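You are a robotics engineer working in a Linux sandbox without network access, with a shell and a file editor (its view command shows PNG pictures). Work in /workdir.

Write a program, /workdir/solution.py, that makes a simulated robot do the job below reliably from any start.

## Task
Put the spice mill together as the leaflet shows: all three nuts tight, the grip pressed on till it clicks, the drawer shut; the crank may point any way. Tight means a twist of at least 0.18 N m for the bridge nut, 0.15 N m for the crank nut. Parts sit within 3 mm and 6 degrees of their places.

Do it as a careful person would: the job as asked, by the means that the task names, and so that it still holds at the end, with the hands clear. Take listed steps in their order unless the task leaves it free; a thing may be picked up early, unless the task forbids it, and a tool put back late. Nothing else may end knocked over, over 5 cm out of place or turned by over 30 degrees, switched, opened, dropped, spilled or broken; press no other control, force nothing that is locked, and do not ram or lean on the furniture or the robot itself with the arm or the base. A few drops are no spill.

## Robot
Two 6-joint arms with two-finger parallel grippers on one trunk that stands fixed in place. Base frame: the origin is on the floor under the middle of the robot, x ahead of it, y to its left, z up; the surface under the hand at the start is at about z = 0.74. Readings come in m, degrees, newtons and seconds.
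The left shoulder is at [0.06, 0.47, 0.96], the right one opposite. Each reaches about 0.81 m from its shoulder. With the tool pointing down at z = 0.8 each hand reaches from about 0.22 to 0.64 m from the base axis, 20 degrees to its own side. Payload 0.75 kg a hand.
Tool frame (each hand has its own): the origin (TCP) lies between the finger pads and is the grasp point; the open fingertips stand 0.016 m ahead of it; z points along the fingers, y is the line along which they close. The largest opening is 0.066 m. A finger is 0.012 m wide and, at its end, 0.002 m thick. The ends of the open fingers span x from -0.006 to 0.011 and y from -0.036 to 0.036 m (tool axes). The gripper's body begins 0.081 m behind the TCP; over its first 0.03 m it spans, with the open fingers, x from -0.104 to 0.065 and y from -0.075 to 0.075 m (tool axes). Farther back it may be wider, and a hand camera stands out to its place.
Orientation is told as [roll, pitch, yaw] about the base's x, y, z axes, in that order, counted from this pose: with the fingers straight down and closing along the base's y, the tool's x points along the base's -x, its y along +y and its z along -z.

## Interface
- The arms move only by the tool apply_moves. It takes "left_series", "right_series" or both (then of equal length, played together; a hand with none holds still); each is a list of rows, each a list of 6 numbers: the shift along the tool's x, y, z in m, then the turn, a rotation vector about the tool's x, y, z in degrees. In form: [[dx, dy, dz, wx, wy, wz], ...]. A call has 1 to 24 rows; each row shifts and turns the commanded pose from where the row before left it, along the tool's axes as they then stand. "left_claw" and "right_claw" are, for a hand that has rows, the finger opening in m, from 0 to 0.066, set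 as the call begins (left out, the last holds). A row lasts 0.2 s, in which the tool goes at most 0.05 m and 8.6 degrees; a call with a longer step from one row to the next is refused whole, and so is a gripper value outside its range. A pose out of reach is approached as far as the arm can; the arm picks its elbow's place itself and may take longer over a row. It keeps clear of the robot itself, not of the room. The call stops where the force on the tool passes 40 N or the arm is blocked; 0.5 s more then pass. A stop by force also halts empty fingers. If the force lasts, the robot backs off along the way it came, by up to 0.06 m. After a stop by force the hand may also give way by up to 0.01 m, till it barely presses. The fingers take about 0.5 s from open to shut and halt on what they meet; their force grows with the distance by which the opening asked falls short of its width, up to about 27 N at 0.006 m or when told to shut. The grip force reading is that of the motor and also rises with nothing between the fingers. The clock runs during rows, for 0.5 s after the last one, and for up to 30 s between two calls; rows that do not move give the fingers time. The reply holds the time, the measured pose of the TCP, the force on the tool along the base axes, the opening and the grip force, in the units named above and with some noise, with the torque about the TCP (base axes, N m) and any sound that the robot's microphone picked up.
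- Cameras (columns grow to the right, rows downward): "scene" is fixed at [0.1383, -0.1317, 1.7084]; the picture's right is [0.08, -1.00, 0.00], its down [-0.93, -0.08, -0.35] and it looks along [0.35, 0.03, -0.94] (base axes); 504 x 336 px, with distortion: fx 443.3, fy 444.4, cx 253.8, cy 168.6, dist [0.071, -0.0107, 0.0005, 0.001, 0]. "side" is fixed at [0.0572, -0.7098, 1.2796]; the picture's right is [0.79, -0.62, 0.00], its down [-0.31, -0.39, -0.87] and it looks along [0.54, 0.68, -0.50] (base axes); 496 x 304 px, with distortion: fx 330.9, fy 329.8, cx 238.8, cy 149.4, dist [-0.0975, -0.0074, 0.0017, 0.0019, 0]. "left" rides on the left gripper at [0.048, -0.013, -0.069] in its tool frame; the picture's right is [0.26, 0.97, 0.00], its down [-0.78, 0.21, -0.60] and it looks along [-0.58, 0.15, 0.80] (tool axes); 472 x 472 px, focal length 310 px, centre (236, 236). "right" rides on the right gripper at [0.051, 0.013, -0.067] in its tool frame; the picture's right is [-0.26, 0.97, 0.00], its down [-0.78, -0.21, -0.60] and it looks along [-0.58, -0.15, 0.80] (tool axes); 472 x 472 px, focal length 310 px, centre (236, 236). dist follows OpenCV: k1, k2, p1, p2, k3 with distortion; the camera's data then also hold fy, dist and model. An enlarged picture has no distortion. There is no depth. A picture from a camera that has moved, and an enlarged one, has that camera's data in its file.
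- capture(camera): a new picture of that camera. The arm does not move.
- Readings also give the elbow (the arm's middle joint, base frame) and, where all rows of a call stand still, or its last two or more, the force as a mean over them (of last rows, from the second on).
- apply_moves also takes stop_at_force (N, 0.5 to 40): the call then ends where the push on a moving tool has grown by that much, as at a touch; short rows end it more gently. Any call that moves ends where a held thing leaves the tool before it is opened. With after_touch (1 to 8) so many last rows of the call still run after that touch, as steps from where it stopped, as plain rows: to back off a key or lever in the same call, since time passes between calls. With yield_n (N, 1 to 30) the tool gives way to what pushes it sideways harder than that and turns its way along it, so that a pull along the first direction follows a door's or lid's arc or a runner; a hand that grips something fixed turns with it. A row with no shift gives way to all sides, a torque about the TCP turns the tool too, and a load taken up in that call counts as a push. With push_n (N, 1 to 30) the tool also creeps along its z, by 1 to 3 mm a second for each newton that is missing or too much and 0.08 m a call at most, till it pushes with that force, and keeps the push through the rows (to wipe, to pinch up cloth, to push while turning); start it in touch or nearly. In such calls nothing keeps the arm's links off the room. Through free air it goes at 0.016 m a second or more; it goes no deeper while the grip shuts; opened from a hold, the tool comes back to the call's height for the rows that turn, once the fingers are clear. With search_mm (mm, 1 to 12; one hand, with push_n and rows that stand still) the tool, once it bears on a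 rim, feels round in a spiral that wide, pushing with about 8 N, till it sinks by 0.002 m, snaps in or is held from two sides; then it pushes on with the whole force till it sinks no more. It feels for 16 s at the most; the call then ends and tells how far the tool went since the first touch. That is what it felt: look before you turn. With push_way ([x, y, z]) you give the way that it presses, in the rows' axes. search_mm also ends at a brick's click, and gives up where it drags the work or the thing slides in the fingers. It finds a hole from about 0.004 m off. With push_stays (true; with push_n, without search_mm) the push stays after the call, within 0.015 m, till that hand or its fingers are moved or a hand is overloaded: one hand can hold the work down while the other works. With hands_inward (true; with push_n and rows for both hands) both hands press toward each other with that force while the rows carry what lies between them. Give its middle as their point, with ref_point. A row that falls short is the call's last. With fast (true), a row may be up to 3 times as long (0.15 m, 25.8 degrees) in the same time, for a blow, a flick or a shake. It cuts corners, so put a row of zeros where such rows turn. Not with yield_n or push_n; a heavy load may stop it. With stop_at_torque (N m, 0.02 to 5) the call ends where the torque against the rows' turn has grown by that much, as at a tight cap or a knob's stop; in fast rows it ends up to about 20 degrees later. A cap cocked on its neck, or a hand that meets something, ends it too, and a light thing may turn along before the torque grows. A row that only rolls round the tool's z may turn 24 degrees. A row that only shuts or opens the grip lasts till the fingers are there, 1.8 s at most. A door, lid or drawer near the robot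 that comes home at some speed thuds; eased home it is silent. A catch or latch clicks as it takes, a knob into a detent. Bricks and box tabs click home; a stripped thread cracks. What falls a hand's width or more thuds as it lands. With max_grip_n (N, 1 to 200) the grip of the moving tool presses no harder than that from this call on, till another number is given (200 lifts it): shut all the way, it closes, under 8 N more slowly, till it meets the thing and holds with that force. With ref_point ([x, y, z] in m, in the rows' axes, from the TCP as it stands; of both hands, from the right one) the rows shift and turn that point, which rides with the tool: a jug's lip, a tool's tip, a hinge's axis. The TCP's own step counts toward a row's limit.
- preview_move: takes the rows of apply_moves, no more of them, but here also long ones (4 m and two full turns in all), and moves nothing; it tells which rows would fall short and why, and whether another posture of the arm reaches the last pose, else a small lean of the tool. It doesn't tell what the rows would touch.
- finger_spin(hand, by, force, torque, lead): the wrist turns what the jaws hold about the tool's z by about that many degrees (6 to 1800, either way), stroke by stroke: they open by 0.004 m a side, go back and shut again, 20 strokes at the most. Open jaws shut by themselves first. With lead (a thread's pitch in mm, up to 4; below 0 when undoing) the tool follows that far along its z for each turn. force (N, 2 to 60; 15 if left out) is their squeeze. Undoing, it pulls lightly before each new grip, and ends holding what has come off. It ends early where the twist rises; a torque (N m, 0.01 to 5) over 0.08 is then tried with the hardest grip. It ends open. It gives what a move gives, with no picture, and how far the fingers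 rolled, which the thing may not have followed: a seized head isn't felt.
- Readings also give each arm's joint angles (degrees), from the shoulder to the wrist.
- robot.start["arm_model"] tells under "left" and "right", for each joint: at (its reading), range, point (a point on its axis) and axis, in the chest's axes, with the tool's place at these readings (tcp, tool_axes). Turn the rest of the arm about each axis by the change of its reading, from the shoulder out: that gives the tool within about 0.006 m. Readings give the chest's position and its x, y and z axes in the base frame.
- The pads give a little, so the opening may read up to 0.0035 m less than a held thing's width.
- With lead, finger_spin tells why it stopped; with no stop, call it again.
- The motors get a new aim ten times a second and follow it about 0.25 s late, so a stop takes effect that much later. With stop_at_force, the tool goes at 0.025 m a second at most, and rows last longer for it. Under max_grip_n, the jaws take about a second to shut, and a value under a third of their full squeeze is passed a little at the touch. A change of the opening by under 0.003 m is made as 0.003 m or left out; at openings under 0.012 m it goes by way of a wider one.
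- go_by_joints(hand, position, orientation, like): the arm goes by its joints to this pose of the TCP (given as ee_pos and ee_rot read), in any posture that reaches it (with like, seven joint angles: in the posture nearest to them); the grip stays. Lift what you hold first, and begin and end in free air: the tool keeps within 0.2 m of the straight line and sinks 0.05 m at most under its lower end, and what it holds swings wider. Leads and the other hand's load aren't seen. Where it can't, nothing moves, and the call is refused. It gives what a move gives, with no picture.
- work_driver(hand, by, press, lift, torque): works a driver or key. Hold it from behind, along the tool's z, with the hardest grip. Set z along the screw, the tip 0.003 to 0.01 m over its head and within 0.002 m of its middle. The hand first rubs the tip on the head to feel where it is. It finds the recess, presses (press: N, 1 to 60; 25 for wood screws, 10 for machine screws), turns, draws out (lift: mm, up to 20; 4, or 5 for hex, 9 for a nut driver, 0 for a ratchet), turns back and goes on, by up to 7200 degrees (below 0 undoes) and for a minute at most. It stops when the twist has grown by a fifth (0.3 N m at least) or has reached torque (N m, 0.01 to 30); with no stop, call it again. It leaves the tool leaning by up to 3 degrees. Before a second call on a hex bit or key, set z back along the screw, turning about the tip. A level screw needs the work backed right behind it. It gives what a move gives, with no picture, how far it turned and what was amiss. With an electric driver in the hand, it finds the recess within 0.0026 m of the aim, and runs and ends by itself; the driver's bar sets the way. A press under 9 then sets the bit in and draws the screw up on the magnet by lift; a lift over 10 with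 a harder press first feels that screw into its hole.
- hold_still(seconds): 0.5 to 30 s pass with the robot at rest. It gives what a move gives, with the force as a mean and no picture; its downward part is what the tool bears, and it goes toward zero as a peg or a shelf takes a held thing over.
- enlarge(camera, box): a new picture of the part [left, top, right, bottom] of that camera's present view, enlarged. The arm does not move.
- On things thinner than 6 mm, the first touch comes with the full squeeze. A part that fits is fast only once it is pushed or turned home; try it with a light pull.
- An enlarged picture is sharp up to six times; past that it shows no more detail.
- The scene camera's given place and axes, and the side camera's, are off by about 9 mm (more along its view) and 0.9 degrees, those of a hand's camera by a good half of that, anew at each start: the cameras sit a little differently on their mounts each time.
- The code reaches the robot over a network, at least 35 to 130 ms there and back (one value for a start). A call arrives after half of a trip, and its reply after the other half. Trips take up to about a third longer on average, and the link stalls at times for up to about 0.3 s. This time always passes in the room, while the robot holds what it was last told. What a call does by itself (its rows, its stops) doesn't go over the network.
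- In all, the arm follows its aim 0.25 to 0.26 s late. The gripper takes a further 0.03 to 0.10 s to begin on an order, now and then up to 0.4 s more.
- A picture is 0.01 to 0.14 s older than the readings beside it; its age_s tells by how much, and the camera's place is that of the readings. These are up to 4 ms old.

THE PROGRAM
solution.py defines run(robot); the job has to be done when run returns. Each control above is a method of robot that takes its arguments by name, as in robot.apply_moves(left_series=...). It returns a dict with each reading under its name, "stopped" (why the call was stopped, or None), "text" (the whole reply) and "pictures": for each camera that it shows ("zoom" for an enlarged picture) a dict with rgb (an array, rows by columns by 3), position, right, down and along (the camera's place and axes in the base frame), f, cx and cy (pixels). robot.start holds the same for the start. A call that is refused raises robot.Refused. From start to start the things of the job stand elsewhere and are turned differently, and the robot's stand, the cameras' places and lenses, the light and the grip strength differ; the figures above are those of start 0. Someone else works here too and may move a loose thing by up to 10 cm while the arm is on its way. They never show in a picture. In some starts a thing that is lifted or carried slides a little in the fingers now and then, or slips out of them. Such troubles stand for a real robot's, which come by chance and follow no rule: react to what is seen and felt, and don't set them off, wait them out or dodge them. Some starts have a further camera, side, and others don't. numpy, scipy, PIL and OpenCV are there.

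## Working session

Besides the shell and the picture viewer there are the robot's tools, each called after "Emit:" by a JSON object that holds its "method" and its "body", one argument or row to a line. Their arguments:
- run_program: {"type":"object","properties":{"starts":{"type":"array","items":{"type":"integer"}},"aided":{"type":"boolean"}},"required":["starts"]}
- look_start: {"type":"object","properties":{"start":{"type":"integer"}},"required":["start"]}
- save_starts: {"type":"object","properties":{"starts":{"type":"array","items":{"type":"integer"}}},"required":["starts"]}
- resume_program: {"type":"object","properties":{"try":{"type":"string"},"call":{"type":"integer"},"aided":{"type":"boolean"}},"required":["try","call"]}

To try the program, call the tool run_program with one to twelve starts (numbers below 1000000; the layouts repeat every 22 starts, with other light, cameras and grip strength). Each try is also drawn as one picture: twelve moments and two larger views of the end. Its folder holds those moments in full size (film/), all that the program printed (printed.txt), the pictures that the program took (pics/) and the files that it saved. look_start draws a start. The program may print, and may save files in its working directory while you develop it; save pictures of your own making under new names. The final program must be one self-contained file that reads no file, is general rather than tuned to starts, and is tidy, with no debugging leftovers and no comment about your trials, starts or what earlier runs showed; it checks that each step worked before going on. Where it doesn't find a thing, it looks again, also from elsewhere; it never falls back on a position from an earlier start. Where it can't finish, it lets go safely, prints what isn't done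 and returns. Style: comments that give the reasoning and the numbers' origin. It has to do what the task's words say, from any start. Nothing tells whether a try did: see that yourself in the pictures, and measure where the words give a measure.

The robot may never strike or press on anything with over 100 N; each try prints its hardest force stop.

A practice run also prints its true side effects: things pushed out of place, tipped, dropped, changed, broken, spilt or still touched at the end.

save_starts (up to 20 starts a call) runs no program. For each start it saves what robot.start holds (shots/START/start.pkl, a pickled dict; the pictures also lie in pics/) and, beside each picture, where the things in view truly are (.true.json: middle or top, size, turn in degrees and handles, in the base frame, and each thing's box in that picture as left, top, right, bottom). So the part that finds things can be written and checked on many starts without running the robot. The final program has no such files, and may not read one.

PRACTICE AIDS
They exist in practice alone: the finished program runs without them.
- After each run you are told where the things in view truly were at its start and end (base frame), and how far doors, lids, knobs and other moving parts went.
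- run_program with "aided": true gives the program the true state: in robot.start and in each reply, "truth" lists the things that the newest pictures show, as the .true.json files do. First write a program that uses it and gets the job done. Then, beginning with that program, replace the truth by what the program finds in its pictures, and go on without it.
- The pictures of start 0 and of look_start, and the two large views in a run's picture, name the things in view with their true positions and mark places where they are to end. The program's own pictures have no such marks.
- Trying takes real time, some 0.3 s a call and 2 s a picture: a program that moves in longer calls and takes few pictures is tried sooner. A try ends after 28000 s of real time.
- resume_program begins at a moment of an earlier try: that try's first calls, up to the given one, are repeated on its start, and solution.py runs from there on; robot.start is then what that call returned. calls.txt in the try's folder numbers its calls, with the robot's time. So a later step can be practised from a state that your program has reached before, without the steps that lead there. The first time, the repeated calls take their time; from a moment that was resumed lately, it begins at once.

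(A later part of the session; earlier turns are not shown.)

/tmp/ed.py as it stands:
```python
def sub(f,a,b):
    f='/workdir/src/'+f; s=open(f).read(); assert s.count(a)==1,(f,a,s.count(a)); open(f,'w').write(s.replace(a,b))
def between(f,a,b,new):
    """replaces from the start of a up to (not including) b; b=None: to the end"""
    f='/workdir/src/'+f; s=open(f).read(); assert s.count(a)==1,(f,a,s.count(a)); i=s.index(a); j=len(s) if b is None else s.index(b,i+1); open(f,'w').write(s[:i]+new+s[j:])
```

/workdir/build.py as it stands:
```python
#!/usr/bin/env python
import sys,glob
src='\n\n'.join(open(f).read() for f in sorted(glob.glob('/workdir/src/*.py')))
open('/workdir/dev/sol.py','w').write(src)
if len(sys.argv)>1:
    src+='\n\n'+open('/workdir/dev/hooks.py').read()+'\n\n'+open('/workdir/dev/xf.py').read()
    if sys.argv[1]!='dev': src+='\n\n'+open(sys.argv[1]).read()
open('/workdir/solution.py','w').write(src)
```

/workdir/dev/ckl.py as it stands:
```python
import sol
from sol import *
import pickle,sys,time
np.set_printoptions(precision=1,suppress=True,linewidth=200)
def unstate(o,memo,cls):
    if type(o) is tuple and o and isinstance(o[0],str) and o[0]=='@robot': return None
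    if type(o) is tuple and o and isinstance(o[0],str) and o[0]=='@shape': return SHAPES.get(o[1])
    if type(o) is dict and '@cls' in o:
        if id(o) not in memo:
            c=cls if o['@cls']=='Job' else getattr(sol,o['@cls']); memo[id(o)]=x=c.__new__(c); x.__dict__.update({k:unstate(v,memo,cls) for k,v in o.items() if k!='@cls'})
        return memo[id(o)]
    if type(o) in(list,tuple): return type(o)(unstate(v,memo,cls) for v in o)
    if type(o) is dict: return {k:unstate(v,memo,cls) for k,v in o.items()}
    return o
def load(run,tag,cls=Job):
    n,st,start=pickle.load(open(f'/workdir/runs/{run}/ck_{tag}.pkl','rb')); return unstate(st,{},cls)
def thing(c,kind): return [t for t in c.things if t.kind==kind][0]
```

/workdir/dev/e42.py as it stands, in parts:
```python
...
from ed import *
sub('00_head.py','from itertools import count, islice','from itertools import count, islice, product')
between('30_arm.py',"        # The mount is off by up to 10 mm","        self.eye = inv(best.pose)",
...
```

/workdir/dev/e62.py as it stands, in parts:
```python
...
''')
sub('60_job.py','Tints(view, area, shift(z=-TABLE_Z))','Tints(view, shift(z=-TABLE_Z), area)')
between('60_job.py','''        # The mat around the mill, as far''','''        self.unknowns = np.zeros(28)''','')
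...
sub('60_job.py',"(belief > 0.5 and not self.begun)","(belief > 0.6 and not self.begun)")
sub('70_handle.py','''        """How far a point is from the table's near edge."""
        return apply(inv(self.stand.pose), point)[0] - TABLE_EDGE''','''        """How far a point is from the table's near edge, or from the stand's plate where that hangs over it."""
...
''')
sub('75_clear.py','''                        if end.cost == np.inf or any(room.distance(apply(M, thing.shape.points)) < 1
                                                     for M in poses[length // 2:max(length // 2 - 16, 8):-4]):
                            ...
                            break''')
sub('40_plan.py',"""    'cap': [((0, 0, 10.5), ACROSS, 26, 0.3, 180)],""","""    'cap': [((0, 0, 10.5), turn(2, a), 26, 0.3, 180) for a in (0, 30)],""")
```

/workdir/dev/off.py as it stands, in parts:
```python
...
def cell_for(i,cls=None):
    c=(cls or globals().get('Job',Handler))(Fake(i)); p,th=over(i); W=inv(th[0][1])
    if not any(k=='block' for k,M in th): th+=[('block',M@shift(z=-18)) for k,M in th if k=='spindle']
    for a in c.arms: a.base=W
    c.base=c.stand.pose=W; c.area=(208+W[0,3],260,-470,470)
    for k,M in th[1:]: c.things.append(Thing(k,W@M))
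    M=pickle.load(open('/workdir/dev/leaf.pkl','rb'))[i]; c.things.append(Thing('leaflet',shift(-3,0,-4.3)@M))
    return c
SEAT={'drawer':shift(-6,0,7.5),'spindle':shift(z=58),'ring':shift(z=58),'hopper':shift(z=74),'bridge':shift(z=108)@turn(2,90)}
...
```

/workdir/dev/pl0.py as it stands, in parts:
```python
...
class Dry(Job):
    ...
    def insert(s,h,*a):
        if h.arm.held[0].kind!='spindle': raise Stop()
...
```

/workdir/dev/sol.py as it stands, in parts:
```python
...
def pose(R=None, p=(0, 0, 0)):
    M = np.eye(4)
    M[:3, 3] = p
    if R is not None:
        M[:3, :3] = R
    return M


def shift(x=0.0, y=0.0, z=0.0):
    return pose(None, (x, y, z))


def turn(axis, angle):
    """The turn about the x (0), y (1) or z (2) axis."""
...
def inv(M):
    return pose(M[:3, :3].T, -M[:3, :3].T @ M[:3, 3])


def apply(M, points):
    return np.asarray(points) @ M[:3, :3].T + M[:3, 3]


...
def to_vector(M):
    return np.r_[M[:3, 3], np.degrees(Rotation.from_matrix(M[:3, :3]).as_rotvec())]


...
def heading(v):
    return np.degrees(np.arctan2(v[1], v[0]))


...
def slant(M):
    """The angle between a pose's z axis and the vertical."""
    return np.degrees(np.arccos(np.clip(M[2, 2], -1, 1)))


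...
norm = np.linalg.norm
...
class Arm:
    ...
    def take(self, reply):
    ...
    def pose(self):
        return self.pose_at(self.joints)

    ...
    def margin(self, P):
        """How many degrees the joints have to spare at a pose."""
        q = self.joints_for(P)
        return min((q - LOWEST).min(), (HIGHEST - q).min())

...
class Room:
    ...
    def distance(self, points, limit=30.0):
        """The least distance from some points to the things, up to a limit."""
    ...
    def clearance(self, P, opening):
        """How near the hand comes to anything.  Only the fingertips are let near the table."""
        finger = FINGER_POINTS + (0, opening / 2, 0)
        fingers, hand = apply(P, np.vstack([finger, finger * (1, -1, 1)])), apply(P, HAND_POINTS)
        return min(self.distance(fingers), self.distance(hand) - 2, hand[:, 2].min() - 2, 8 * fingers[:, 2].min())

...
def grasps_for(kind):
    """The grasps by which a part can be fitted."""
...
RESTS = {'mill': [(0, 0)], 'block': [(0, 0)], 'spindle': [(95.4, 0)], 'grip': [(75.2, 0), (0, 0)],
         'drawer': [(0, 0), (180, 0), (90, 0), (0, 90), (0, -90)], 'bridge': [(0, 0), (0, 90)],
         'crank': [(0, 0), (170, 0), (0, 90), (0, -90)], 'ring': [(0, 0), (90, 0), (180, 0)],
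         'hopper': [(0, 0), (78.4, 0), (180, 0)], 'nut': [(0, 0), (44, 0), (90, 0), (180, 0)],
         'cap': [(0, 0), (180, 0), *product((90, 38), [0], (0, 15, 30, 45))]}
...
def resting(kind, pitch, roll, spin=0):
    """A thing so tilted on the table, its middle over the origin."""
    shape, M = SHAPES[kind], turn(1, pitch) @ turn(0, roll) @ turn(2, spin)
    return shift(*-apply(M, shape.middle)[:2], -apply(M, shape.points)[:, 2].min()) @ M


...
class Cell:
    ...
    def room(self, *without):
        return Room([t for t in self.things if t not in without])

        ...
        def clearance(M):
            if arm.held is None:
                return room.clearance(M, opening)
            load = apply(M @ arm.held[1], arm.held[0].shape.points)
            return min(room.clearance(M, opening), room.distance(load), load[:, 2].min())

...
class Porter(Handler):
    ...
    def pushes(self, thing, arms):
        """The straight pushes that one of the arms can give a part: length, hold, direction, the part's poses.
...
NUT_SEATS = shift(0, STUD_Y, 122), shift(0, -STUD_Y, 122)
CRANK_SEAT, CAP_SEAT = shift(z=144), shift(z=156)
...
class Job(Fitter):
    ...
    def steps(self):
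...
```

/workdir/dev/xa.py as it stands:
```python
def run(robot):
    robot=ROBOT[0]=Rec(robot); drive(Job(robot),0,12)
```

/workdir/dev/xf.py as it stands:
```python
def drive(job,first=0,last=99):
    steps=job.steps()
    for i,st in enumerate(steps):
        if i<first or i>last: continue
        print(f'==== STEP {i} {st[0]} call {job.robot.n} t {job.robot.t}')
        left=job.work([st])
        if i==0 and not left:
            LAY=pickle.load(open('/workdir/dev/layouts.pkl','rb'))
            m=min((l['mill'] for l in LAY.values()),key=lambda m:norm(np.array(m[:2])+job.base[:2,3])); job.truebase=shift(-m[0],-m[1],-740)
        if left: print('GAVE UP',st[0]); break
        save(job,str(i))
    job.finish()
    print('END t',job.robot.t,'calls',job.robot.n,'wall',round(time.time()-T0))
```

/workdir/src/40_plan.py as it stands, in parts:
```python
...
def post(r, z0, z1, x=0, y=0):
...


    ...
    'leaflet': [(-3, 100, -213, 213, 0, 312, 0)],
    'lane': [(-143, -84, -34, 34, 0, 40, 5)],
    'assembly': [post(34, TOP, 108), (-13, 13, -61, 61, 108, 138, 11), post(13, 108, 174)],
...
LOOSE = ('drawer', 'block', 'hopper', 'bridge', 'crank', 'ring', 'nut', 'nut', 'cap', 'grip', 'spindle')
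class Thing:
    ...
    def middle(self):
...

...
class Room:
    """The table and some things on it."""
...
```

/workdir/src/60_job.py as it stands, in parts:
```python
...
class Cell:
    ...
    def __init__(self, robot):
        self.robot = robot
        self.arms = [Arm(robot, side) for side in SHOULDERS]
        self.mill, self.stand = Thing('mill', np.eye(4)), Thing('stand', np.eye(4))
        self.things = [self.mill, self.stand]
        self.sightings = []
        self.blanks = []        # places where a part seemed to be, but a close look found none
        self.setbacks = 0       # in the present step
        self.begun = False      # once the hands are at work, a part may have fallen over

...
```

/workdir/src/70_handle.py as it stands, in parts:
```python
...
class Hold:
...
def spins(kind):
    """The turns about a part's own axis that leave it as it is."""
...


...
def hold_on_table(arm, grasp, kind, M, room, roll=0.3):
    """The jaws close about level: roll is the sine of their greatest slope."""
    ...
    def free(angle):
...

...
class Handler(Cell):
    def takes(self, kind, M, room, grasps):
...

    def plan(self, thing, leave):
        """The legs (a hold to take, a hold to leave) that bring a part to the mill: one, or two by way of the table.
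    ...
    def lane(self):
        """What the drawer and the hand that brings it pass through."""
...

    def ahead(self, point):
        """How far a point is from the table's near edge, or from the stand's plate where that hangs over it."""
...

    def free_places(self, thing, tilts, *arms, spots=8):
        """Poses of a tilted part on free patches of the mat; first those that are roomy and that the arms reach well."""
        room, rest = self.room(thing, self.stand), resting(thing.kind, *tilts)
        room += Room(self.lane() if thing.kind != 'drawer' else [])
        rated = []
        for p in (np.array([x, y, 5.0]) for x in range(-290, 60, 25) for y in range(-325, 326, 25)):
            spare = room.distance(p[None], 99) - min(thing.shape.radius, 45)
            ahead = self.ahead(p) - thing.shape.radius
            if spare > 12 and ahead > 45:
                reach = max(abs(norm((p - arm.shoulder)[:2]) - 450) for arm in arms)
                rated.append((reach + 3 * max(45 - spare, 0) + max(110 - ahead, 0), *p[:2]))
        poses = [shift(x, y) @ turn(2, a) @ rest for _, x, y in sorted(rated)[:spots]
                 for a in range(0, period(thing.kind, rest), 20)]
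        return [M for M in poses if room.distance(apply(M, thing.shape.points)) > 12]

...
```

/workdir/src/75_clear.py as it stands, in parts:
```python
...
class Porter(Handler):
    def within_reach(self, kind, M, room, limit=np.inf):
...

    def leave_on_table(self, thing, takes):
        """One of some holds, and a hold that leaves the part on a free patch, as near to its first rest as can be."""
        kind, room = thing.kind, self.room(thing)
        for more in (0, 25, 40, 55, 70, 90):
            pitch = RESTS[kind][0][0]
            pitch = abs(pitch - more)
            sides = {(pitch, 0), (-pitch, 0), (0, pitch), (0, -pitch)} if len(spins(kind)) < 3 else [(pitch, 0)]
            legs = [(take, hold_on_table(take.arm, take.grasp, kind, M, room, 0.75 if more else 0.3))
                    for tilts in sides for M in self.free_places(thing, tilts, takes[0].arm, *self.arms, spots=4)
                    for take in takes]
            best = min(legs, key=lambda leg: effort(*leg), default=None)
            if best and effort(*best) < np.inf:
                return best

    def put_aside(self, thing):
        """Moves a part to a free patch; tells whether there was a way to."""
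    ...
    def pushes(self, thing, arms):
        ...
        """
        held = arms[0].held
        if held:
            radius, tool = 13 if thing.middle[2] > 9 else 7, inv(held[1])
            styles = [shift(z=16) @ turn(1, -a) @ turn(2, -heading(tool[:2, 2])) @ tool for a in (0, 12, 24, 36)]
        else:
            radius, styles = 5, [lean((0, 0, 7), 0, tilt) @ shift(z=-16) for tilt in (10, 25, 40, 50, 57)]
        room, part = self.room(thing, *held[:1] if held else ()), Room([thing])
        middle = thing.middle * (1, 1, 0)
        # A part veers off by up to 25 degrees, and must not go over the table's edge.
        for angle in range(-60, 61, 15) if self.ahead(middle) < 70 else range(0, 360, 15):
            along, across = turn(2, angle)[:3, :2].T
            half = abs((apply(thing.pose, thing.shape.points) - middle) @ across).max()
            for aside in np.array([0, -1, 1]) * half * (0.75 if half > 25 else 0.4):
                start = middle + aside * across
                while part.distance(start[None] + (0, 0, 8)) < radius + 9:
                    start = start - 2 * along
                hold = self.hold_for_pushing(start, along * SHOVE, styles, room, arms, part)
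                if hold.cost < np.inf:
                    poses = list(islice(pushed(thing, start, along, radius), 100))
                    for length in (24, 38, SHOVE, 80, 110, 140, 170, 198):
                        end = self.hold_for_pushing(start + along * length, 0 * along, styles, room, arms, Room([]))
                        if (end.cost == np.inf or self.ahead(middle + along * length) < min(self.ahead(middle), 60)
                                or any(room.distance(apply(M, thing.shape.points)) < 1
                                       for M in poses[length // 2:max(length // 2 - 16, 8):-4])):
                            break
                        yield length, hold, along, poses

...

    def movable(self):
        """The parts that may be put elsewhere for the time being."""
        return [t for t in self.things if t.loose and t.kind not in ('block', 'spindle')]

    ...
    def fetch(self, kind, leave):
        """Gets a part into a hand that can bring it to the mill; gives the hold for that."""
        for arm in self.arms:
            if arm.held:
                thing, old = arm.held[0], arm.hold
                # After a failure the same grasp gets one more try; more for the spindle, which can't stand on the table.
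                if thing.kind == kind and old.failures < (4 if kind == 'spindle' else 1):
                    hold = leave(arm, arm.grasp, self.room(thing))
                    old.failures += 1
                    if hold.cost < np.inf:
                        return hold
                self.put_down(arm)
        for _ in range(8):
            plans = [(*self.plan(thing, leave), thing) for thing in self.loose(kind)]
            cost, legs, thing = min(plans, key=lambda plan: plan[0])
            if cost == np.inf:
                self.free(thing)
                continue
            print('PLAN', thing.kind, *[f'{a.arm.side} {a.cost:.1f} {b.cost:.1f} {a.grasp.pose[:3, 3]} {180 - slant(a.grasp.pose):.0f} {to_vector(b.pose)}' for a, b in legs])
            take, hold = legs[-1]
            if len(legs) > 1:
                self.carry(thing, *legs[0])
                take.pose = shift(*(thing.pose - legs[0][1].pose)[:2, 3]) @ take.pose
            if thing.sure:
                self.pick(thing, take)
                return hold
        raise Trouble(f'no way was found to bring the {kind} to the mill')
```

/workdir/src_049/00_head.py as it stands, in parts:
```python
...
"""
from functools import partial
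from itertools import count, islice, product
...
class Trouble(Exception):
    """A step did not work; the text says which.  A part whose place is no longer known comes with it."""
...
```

```bash
cd /workdir; grep -E "SHOVE grip|inspect grip|survey grip" runs/04[23]_start23/printed.txt runs/049_start56/printed.txt | cut -c1-190| head -12; cat > dev/rk1.py <<'E'
from ckl import *
c=load('050_start67','2'); c.setbacks=0
thing(c,'bridge').pose=shift(-246,-116)@turn(2,124)
g=thing(c,'grip'); sp=thing(c,'spindle')
print(g.middle,[ (t.kind,to_vector(t.pose)) for t in c.things if t.kind=='drawer'])
hp=c.hold_for_pushing
def spy(start,way,styles,room,arms,part):
    h=hp(start,way,styles,room,arms,part)
    arm=arms[0]
    if norm(way)>0 and abs(abs(heading(way))-90)<31:
        d=room.distance(np.array([start + way * k + (0, 0, 8) for k in (0, 0.5, 1)]))
        tools=[shift(*start) @ turn(2, heading(start - arm.shoulder) + aside) @ style for style in styles for aside in (0, -12, 12, -25, 25, -40, 40, -65, 65, -90, 90)]
        ok=[P for P in tools if arm.margin(P)>0]
        def sp_(P):
            spine = apply(P @ arm.held[1], [(0, 0, z) for z in (-11, 0, 20, 35, 50, 65)])
            return min(min(room.distance(spine + move)-8,room.distance(spine[1:2] + move)-16) for move in (0 * way, way / 2, way, (0, 0, 25), (0, 0, 50)))
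        ok2=[P for P in ok if sp_(P)>0]
        print('  ',round(heading(way)),start[:2],round(d,1),len(ok),round(max(map(sp_,ok),default=-99),1),len(ok2),round(max([min(room.clearance(shift(*way*k)@P,8) for k in (0,.5,1)) for P in ok2],default=-99),1),h.cost)
    elif norm(way)==0: print('      end',start[:2],h.cost)
    return h
c.hold_for_pushing=spy
for arm in c.arms:
  for gr in grasps_for('spindle'):
    if gr.pose[2,3]<80 or round(180-slant(gr.pose))!=30: continue
    arm.held=sp,inv(gr.pose); arm.width=8
    print(arm.side); P=list(c.pushes(g,[arm]))
    arm.held=None
E
python dev/rk1.py
```

```text
runs/042_start23/printed.txt:survey grip 0.0 None
runs/042_start23/printed.txt:survey grip 0.0 None
runs/042_start23/printed.txt:survey grip 0.0 None
runs/042_start23/printed.txt:survey grip 0.0 None
runs/042_start23/printed.txt:survey grip 0.0 None
runs/042_start23/printed.txt:survey grip 0.05 [132.65 279.15   7.74  53.04  61.31 -68.88]
runs/042_start23/printed.txt:survey grip 0.99 [ 57.38 -16.46   7.74  -1.91  75.18   2.48]
runs/042_start23/printed.txt:survey grip 0.03 [ 246.79 -471.44    0.      0.      0.     -0.02]
runs/042_start23/printed.txt:survey grip 0.0 None
runs/042_start23/printed.txt:survey grip 0.0 None
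runs/042_start23/printed.txt:survey grip 0.0 None
runs/042_start23/printed.txt:survey grip 0.0 None
[ 72.4 -18.3  12. ] [('drawer', array([-6. ,  0. ,  7.5,  0. ,  0. ,  0. ]))]
left
   60 [ 51.4 -54.6] 0.5 22 -12.6 0 -99 inf
   60 [ 58.3 -56.3] 2.3 22 -7.2 0 -99 inf
   60 [ 45.5 -51.2] 0.5 24 -18.5 0 -99 inf
   75 [ 62.5 -55. ] 6.6 20 -5.3 0 -99 inf
   75 [ 69.5 -56.8] 13.5 19 -0.0 0 -99 inf
   75 [ 55. -55.] 0.5 22 -8.9 0 -99 inf
   90 [ 72.4 -56.3] 16.4 19 2.5 12 14.0 1.9307442245004653
      end [ 72.4 -32.3] 0.6457320617329141
   90 [ 79.7 -54.3] 23.7 17 9.2 12 8.4 0.8248125492574225
      end [ 79.7 -30.3] 0.4730411236766645
   90 [ 65.1 -56.3] 9.1 19 -3.6 0 -99 inf
   105 [ 81.7 -53. ] 11.7 17 -1.5 0 -99 inf
   105 [ 88.7 -51.2] 18.7 17 4.5 10 12.4 0.7269283184680563
      end [ 82.4 -28. ] 0.47686247974185814
   105 [ 74.7 -54.9] 4.8 18 -6.3 0 -99 inf
   120 [ 90.4 -49.4] 7.4 17 -4.7 0 -99 inf
   120 [ 97.7 -47.5] 14.7 17 1.0 8 12.6 0.8227324172575018
      end [ 85.7 -26.7] 0.46468334124747845
   120 [ 84.1 -53.1] 1.2 17 -7.4 0 -99 inf
   -120 [94.4 19.8] 11.4 25 -1.8 0 -99 inf
   -120 [87.5 21.5] 4.5 26 -6.4 0 -99 inf
   -120 [100.3  16.4] 17.3 24 3.3 17 12.6 0.5961229566746868
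      end [88.3 -4.3] 0.40759679609182015
   -105 [83.3 22.3] 13.3 26 -0.2 0 -99 inf
   -105 [75.2 20.3] 5.3 26 -6.0 0 -99 inf
   -105 [90.2 20.4] 20.3 26 6.0 19 25.6 0.5650923731409501
      end [84.  -2.7] 0.3874273973999011
   -90 [72.4 19.7] 16.4 26 2.5 18 22.3 0.5991532777049347
      end [72.4 -4.3] 0.3651899082214492
   -90 [65.1 17.7] 9.1 26 -3.6 0 -99 inf
   -90 [79.7 21.7] 23.7 26 9.2 20 28.0 0.5813382248122961
      end [79.7 -2.3] 0.3725319911225195
   -75 [63.1 16.5] 7.1 26 -4.9 0 -99 inf
   -75 [56.1 14.6] 0.5 29 -7.9 0 -99 inf
   -75 [70.  18.4] 14.0 26 0.4 17 20.4 0.36281405993573906
      end [76.2 -4.8] 0.36883242342796885
   -60 [53.4 14.6] 0.5 29 -10.6 0 -99 inf
   -60 [47.1 11. ] 0.5 29 -16.9 0 -99 inf
   -60 [60.7 16.6] 4.7 27 -6.3 0 -99 inf
right
   60 [ 51.4 -54.6] 0.5 26 -12.6 0 -99 inf
   60 [ 58.3 -56.3] 2.3 26 -7.2 0 -99 inf
   60 [ 45.5 -51.2] 0.5 26 -18.5 0 -99 inf
   75 [ 62.5 -55. ] 6.6 26 -5.3 0 -99 inf
   75 [ 69.5 -56.8] 13.5 26 -0.0 0 -99 inf
   75 [ 55. -55.] 0.5 26 -8.9 0 -99 inf
   90 [ 72.4 -56.3] 16.4 25 2.5 18 22.3 0.38562950308533916
      end [ 72.4 -32.3] 0.20840529398999996
   90 [ 79.7 -54.3] 23.7 24 9.2 19 25.7 0.5354559755711183
      end [ 79.7 -30.3] 0.23694497919189317
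   90 [ 65.1 -56.3] 9.1 26 -3.6 0 -99 inf
   105 [ 81.7 -53. ] 11.7 24 -1.5 0 -99 inf
   105 [ 88.7 -51.2] 18.7 24 4.5 17 20.8 0.43714645358017445
      end [ 82.4 -28. ] 0.25480819393336285
   105 [ 74.7 -54.9] 4.8 24 -6.3 0 -99 inf
   120 [ 90.4 -49.4] 7.4 22 -4.7 0 -99 inf
   120 [ 97.7 -47.5] 14.7 20 1.0 11 17.9 0.47081922800466025
      end [ 85.7 -26.7] 0.22894426741762866
   120 [ 84.1 -53.1] 1.2 24 -7.4 0 -99 inf
   -120 [94.4 19.8] 11.4 11 -1.8 0 -99 inf
   -120 [87.5 21.5] 4.5 13 -6.4 0 -99 inf
   -120 [100.3  16.4] 17.3 11 3.3 6 14.9 0.7998898102407087
      end [88.3 -4.3] 0.4169550845896155
   -105 [83.3 22.3] 13.3 14 -0.2 0 -99 inf
   -105 [75.2 20.3] 5.3 17 -6.0 0 -99 inf
   -105 [90.2 20.4] 20.3 12 6.0 8 14.5 0.701246774902744
      end [84.  -2.7] 0.41643480391230553
   -90 [72.4 19.7] 16.4 17 2.5 10 15.2 0.6311466635494406
      end [72.4 -4.3] 0.5739602036803231
   -90 [65.1 17.7] 9.1 17 -3.6 0 -99 inf
   -90 [79.7 21.7] 23.7 15 9.2 11 13.0 0.5941132698999052
      end [79.7 -2.3] 0.5301337213645152
   -75 [63.1 16.5] 7.1 17 -4.9 0 -99 inf
   -75 [56.1 14.6] 0.5 17 -7.9 0 -99 inf
   -75 [70.  18.4] 14.0 17 0.4 10 13.8 0.6824826458435437
      end [76.2 -4.8] 0.5239101221073392
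   -60 [53.4 14.6] 0.5 18 -10.6 0 -99 inf
   -60 [47.1 11. ] 0.5 19 -16.9 0 -99 inf
   -60 [60.7 16.6] 4.7 17 -6.3 0 -99 inf
```

```bash
cd /workdir; head -30 src/00_head.py | grep -n import; cat > dev/e63.py <<'E'
import sys; sys.path.insert(0,'/workdir/dev')
from ed import *
sub('00_head.py','from functools import','from copy import copy\nfrom functools import')
sub('40_plan.py',"""    'lane': [""","""    'patch': [post(60, 0, 10)],
    'lane': [""")
sub('60_job.py','''        self.setbacks = 0       # in''','''        self.reserved = []      # a patch of the mat that is being cleared
        self.setbacks = 0       # in''')
sub('70_handle.py','''        room += Room(self.lane() if thing.kind != 'drawer' else [])
''','''        room += Room(self.reserved + (self.lane() if thing.kind != 'drawer' else []))
''')
between('70_handle.py','''            if spare > 12 and ahead > 45:''','''        poses = [shift(x, y) @ turn(2, a) @ rest for _''','''            # A hand works best 450 mm from its shoulder; beyond 650 it has to tilt, and at 720 its reach ends.
            reach = np.array([norm((p - arm.shoulder)[:2]) for arm in arms])
            if spare > 12 and ahead > 20 and reach.max() < 700:
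                strain = abs(reach - 450).max() + 3 * max(reach.max() - 650, 0)
                rated.append((strain + 3 * max(45 - spare, 0) + max(110 - ahead, 0), *p[:2]))
''')
between('75_clear.py','''        for more in (0, 25, 40, 55, 70, 90):''','''            best = min(legs''','''        for more, arms in product((0, 25, 40, 55, 70, 90), (self.arms, [takes[0].arm])):
            pitch = abs(RESTS[kind][0][0] - more)
            sides = {(pitch, 0), (-pitch, 0), (0, pitch), (0, -pitch)} if len(spins(kind)) < 3 else [(pitch, 0)]
            legs = [(take, hold_on_table(take.arm, take.grasp, kind, M, room, 0.75 if more else 0.3))
                    for tilts in sides for M in self.free_places(thing, tilts, *arms, spots=4) for take in takes]
''')
sub('75_clear.py','''        middle = thing.middle * (1, 1, 0)
''','''        middle = thing.middle * (1, 1, 0)
        least = min(room.distance(apply(thing.pose, thing.shape.points)) - 6, 1)    # it may slide along what it touches
''')
sub('75_clear.py',"or any(room.distance(apply(M, thing.shape.points)) < 1\n","or any(room.distance(apply(M, thing.shape.points)) < least\n")
sub('75_clear.py','''    def movable(self):''','''    def make_room(self, thing, leave):
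        """Moves what lies where a part could change hands; tells whether there was any such thing."""
        others, bare = [t for t in self.movable() if t is not thing], copy(self)
        bare.things = [t for t in self.things if t not in others]
        cost, legs = bare.plan(thing, leave)
        if cost == np.inf or len(legs) == 1 or not self.within_reach(thing.kind, thing.pose, self.room(thing)):
            return False
        place = apply(legs[0][1].pose, thing.shape.middle) * (1, 1, 0)
        self.reserved = [Thing('patch', shift(*place))]
        others.sort(key=lambda t: norm(t.middle - place))
        return any(self.put_aside(t) for t in others if norm(t.middle - place) < 90 + t.shape.radius)

    def movable(self):''')
sub('75_clear.py','''            if cost == np.inf:
                self.free(thing)
                continue
''','''            if cost == np.inf:
                if not self.make_room(thing, leave):
                    self.free(thing)
                self.reserved = []
                continue
''')
sub('75_clear.py','''        for _ in range(8):
            plans =''','''        for _ in range(8):
            self.reserved = []
            plans =''')
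sub('75_clear.py','''                    self.free(thing)
                self.reserved = []
''','''                    self.free(thing)
''')
E
python dev/e63.py; ./build.py; cat > dev/mc0.py <<'E'
"""Monte-Carlo dry run of the planner: perturbed layouts, parts moved or dropped"""
from pl0 import *
import pl0
class MC(Dry):
    def scatter(s,t,how):
        room=s.room(t,s.stand); rng=s.rng
        for _ in range(200):
            if how=='moved':
                M=shift(*apply(turn(2,rng.uniform(0,360)),(rng.uniform(60,100),0,0)))@t.pose@turn(2,0)
                M=shift(*apply(M,t.shape.middle))@turn(2,rng.uniform(-30,30))@shift(*-apply(M,t.shape.middle))@M
            else:
                p=t.middle[:2]*rng.uniform(0.3,1.1)+rng.normal(0,50,2); R=RESTS[t.kind]
                M=shift(*p)@turn(2,rng.uniform(0,360))@resting(t.kind,*R[rng.integers(len(R))])
            m=apply(M,t.shape.middle)
            if room.distance(apply(M,t.shape.points))>3 and s.ahead(m)>30 and abs(m[1])<440 and m[0]<170 and min(norm((m-a.shoulder)[:2]) for a in s.arms)<700:
                t.pose=M; s.line+=f' *{how} {t.kind}({m[0]:.0f},{m[1]:.0f})/{slant(M):.0f}'; return True
    def pick(s,thing,hold):
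        if thing.kind in s.events:
            how=s.events.pop(thing.kind)
            if how=='moved' and thing.kind=='spindle': pass
            elif s.scatter(thing,how):
                if thing.kind=='spindle': s.things=[t for t in s.things]
                raise Again()
        s.n+=1
        if s.n>40: raise Trouble('LOOP')
        Dry.pick(s,thing,hold)
class Again(Exception): pass
def mc(seed):
    i=seed%20; rng=np.random.default_rng(seed)
    c=cell_for(i,MC); c.rng=rng; c.n=0; c.line=f'{seed:3d} L{i:<2d}'; t0=time.time(); nuts=list(NUT_SEATS); bad=False
    W=shift(*rng.normal(0,4,2))@c.base; c.base=c.stand.pose=W
    for a in c.arms: a.base=W
    for t in c.things:
        if t.kind in LOOSE and t.kind not in('block','spindle'): t.pose=shift(*rng.normal(0,1.5,2))@t.pose@turn(2,rng.normal(0,2))
        if t.kind=='leaflet': t.pose=shift(*rng.normal(0,2,2))@t.pose
    kinds=['drawer','spindle','ring','hopper','bridge','nut','crank','cap','grip']
    c.events={k:rng.choice(['moved','dropped']) for k in rng.choice(kinds,EV,replace=False)}
    for n,(name,step) in enumerate(c.steps()):
        if n in (0,9): continue
        h=None; done=False
        for c.setbacks in range(5):
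            try:
                with contextlib.redirect_stdout(io.StringIO()): step()
                done=True; break
            except Again: pass
            except Trouble as e:
                c.line+=' xx '+str(e)
                if 'LOOP' in str(e) or 'no hand' in str(e): break
            except Stop as e:
                if n!=2: h=c.h; t=h.arm.held[0]; h.arm.held=None
                done=True; break
        if not done: c.line+=' FAILED'; bad=True; break
        c.line+='|'
        if n in(2,3): continue
        t.loose=False; t.pose=nuts.pop(0) if t.kind=='nut' else CAP_SEAT if t.kind=='cap' else SEAT.get(t.kind) if t.kind in SEAT else h.pose
        if t.kind=='crank': c.team=h.team; c.line+=f'@{heading(t.pose[:2,0]):.0f}'
    print(c.line,f'{time.time()-t0:.0f}s',flush=True)
EV=int(sys.argv[1])
if __name__=='__main__':
    from multiprocessing import Pool
    seeds=range(int(sys.argv[2]),int(sys.argv[3])) if len(sys.argv)==4 else list(map(int,sys.argv[3:]))
    Pool(2).map(mc,seeds,1)
E
time python dev/mc0.py 0 - 1 2 21 22
```

```text
6:from functools import partial
7:from itertools import count, islice, product
9:import cv2
10:import numpy as np
11:from scipy.optimize import least_squares
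12:from scipy.spatial.transform import Rotation
  2 L2  cap:R20:0.1>(-240,100) dra:L20:0.3>(-190,175) dra:R30:0.6,0.3|| spi:L52:0.6,1.4| rin:R30:0.0,1.5| hop:L53:1.0,1.2| bri:R45:1.8,1.8| nut:L45:0.7,3.6/60| nut:R38:1.0,1.4/108| cra:R45:1.2,1.2|@165 cap:R30:0.4,2.7/72| gri:R40:0.9,0.0| 11s
  1 L1  dra:L20:0.5,0.3|| PUSH bridgeR40:1.1(-251,-160)>(-245,-131) spi:L30:0.2,0.4 PUSH gripL42:0.4(75,-17)>(80,-56) PUSH gripL42:1.4(80,-56)>(77,-98)| rin:L20:0.3,0.9| hop:L14:0.7,1.0| bri:R52:1.6,1.3| nut:L30:0.1,1.0/138| nut:R30:0.6,1.4/120| cra:R24:1.1>(-190,0) cra:R30:0.4,0.7|@-150 cap:L20:0.4,1.7/108| gri:R67:1.0>(-165,-25) gri:R40:0.5,0.1| 52s
 22 L2  cap:R20:0.1>(-240,100) dra:L20:0.3>(-190,200) dra:R38:0.4,0.4|| spi:L52:0.5,1.2| rin:R38:0.4,1.2| hop:L53:1.0,1.2| bri:R45:1.6,1.9| nut:L45:0.7,4.0/48| nut:R45:0.8,1.5/102| cra:R45:1.3,1.7|@165 cap:R30:0.4,3.3/60| gri:R40:0.8,0.0| 10s
 21 L1  dra:L20:0.5,0.3|| PUSH bridgeR40:1.5(-250,-162)>(-244,-131) bri:R48:1.9>(-165,-25) spi:L30:0.2,0.4 PUSH gripL42:0.5(76,-14)>(80,-54) PUSH gripL42:1.4(80,-54)>(77,-95)| rin:R30:0.2,1.0| hop:L14:0.7,1.0| bri:L20:0.0,1.3| nut:L30:0.0,1.1/138| nut:R30:0.6,1.3/120| cra:R30:1.4,0.4|@-150 cap:L30:0.3,1.5/132| gri:R73:1.5>(-165,-25) gri:R40:0.5,0.2| 52s
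real	1m4.109s
user	2m5.093s
sys	0m0.107s
```

```bash
cd /workdir; ./build.py dev/xa.py; (nice python dev/mc0.py 0 100 140 > /tmp/mcA.txt 2>&1; nice python dev/mc0.py 2 200 280 > /tmp/mcB.txt 2>&1) > /dev/null 2>&1 &
```

```text
(no output)
```

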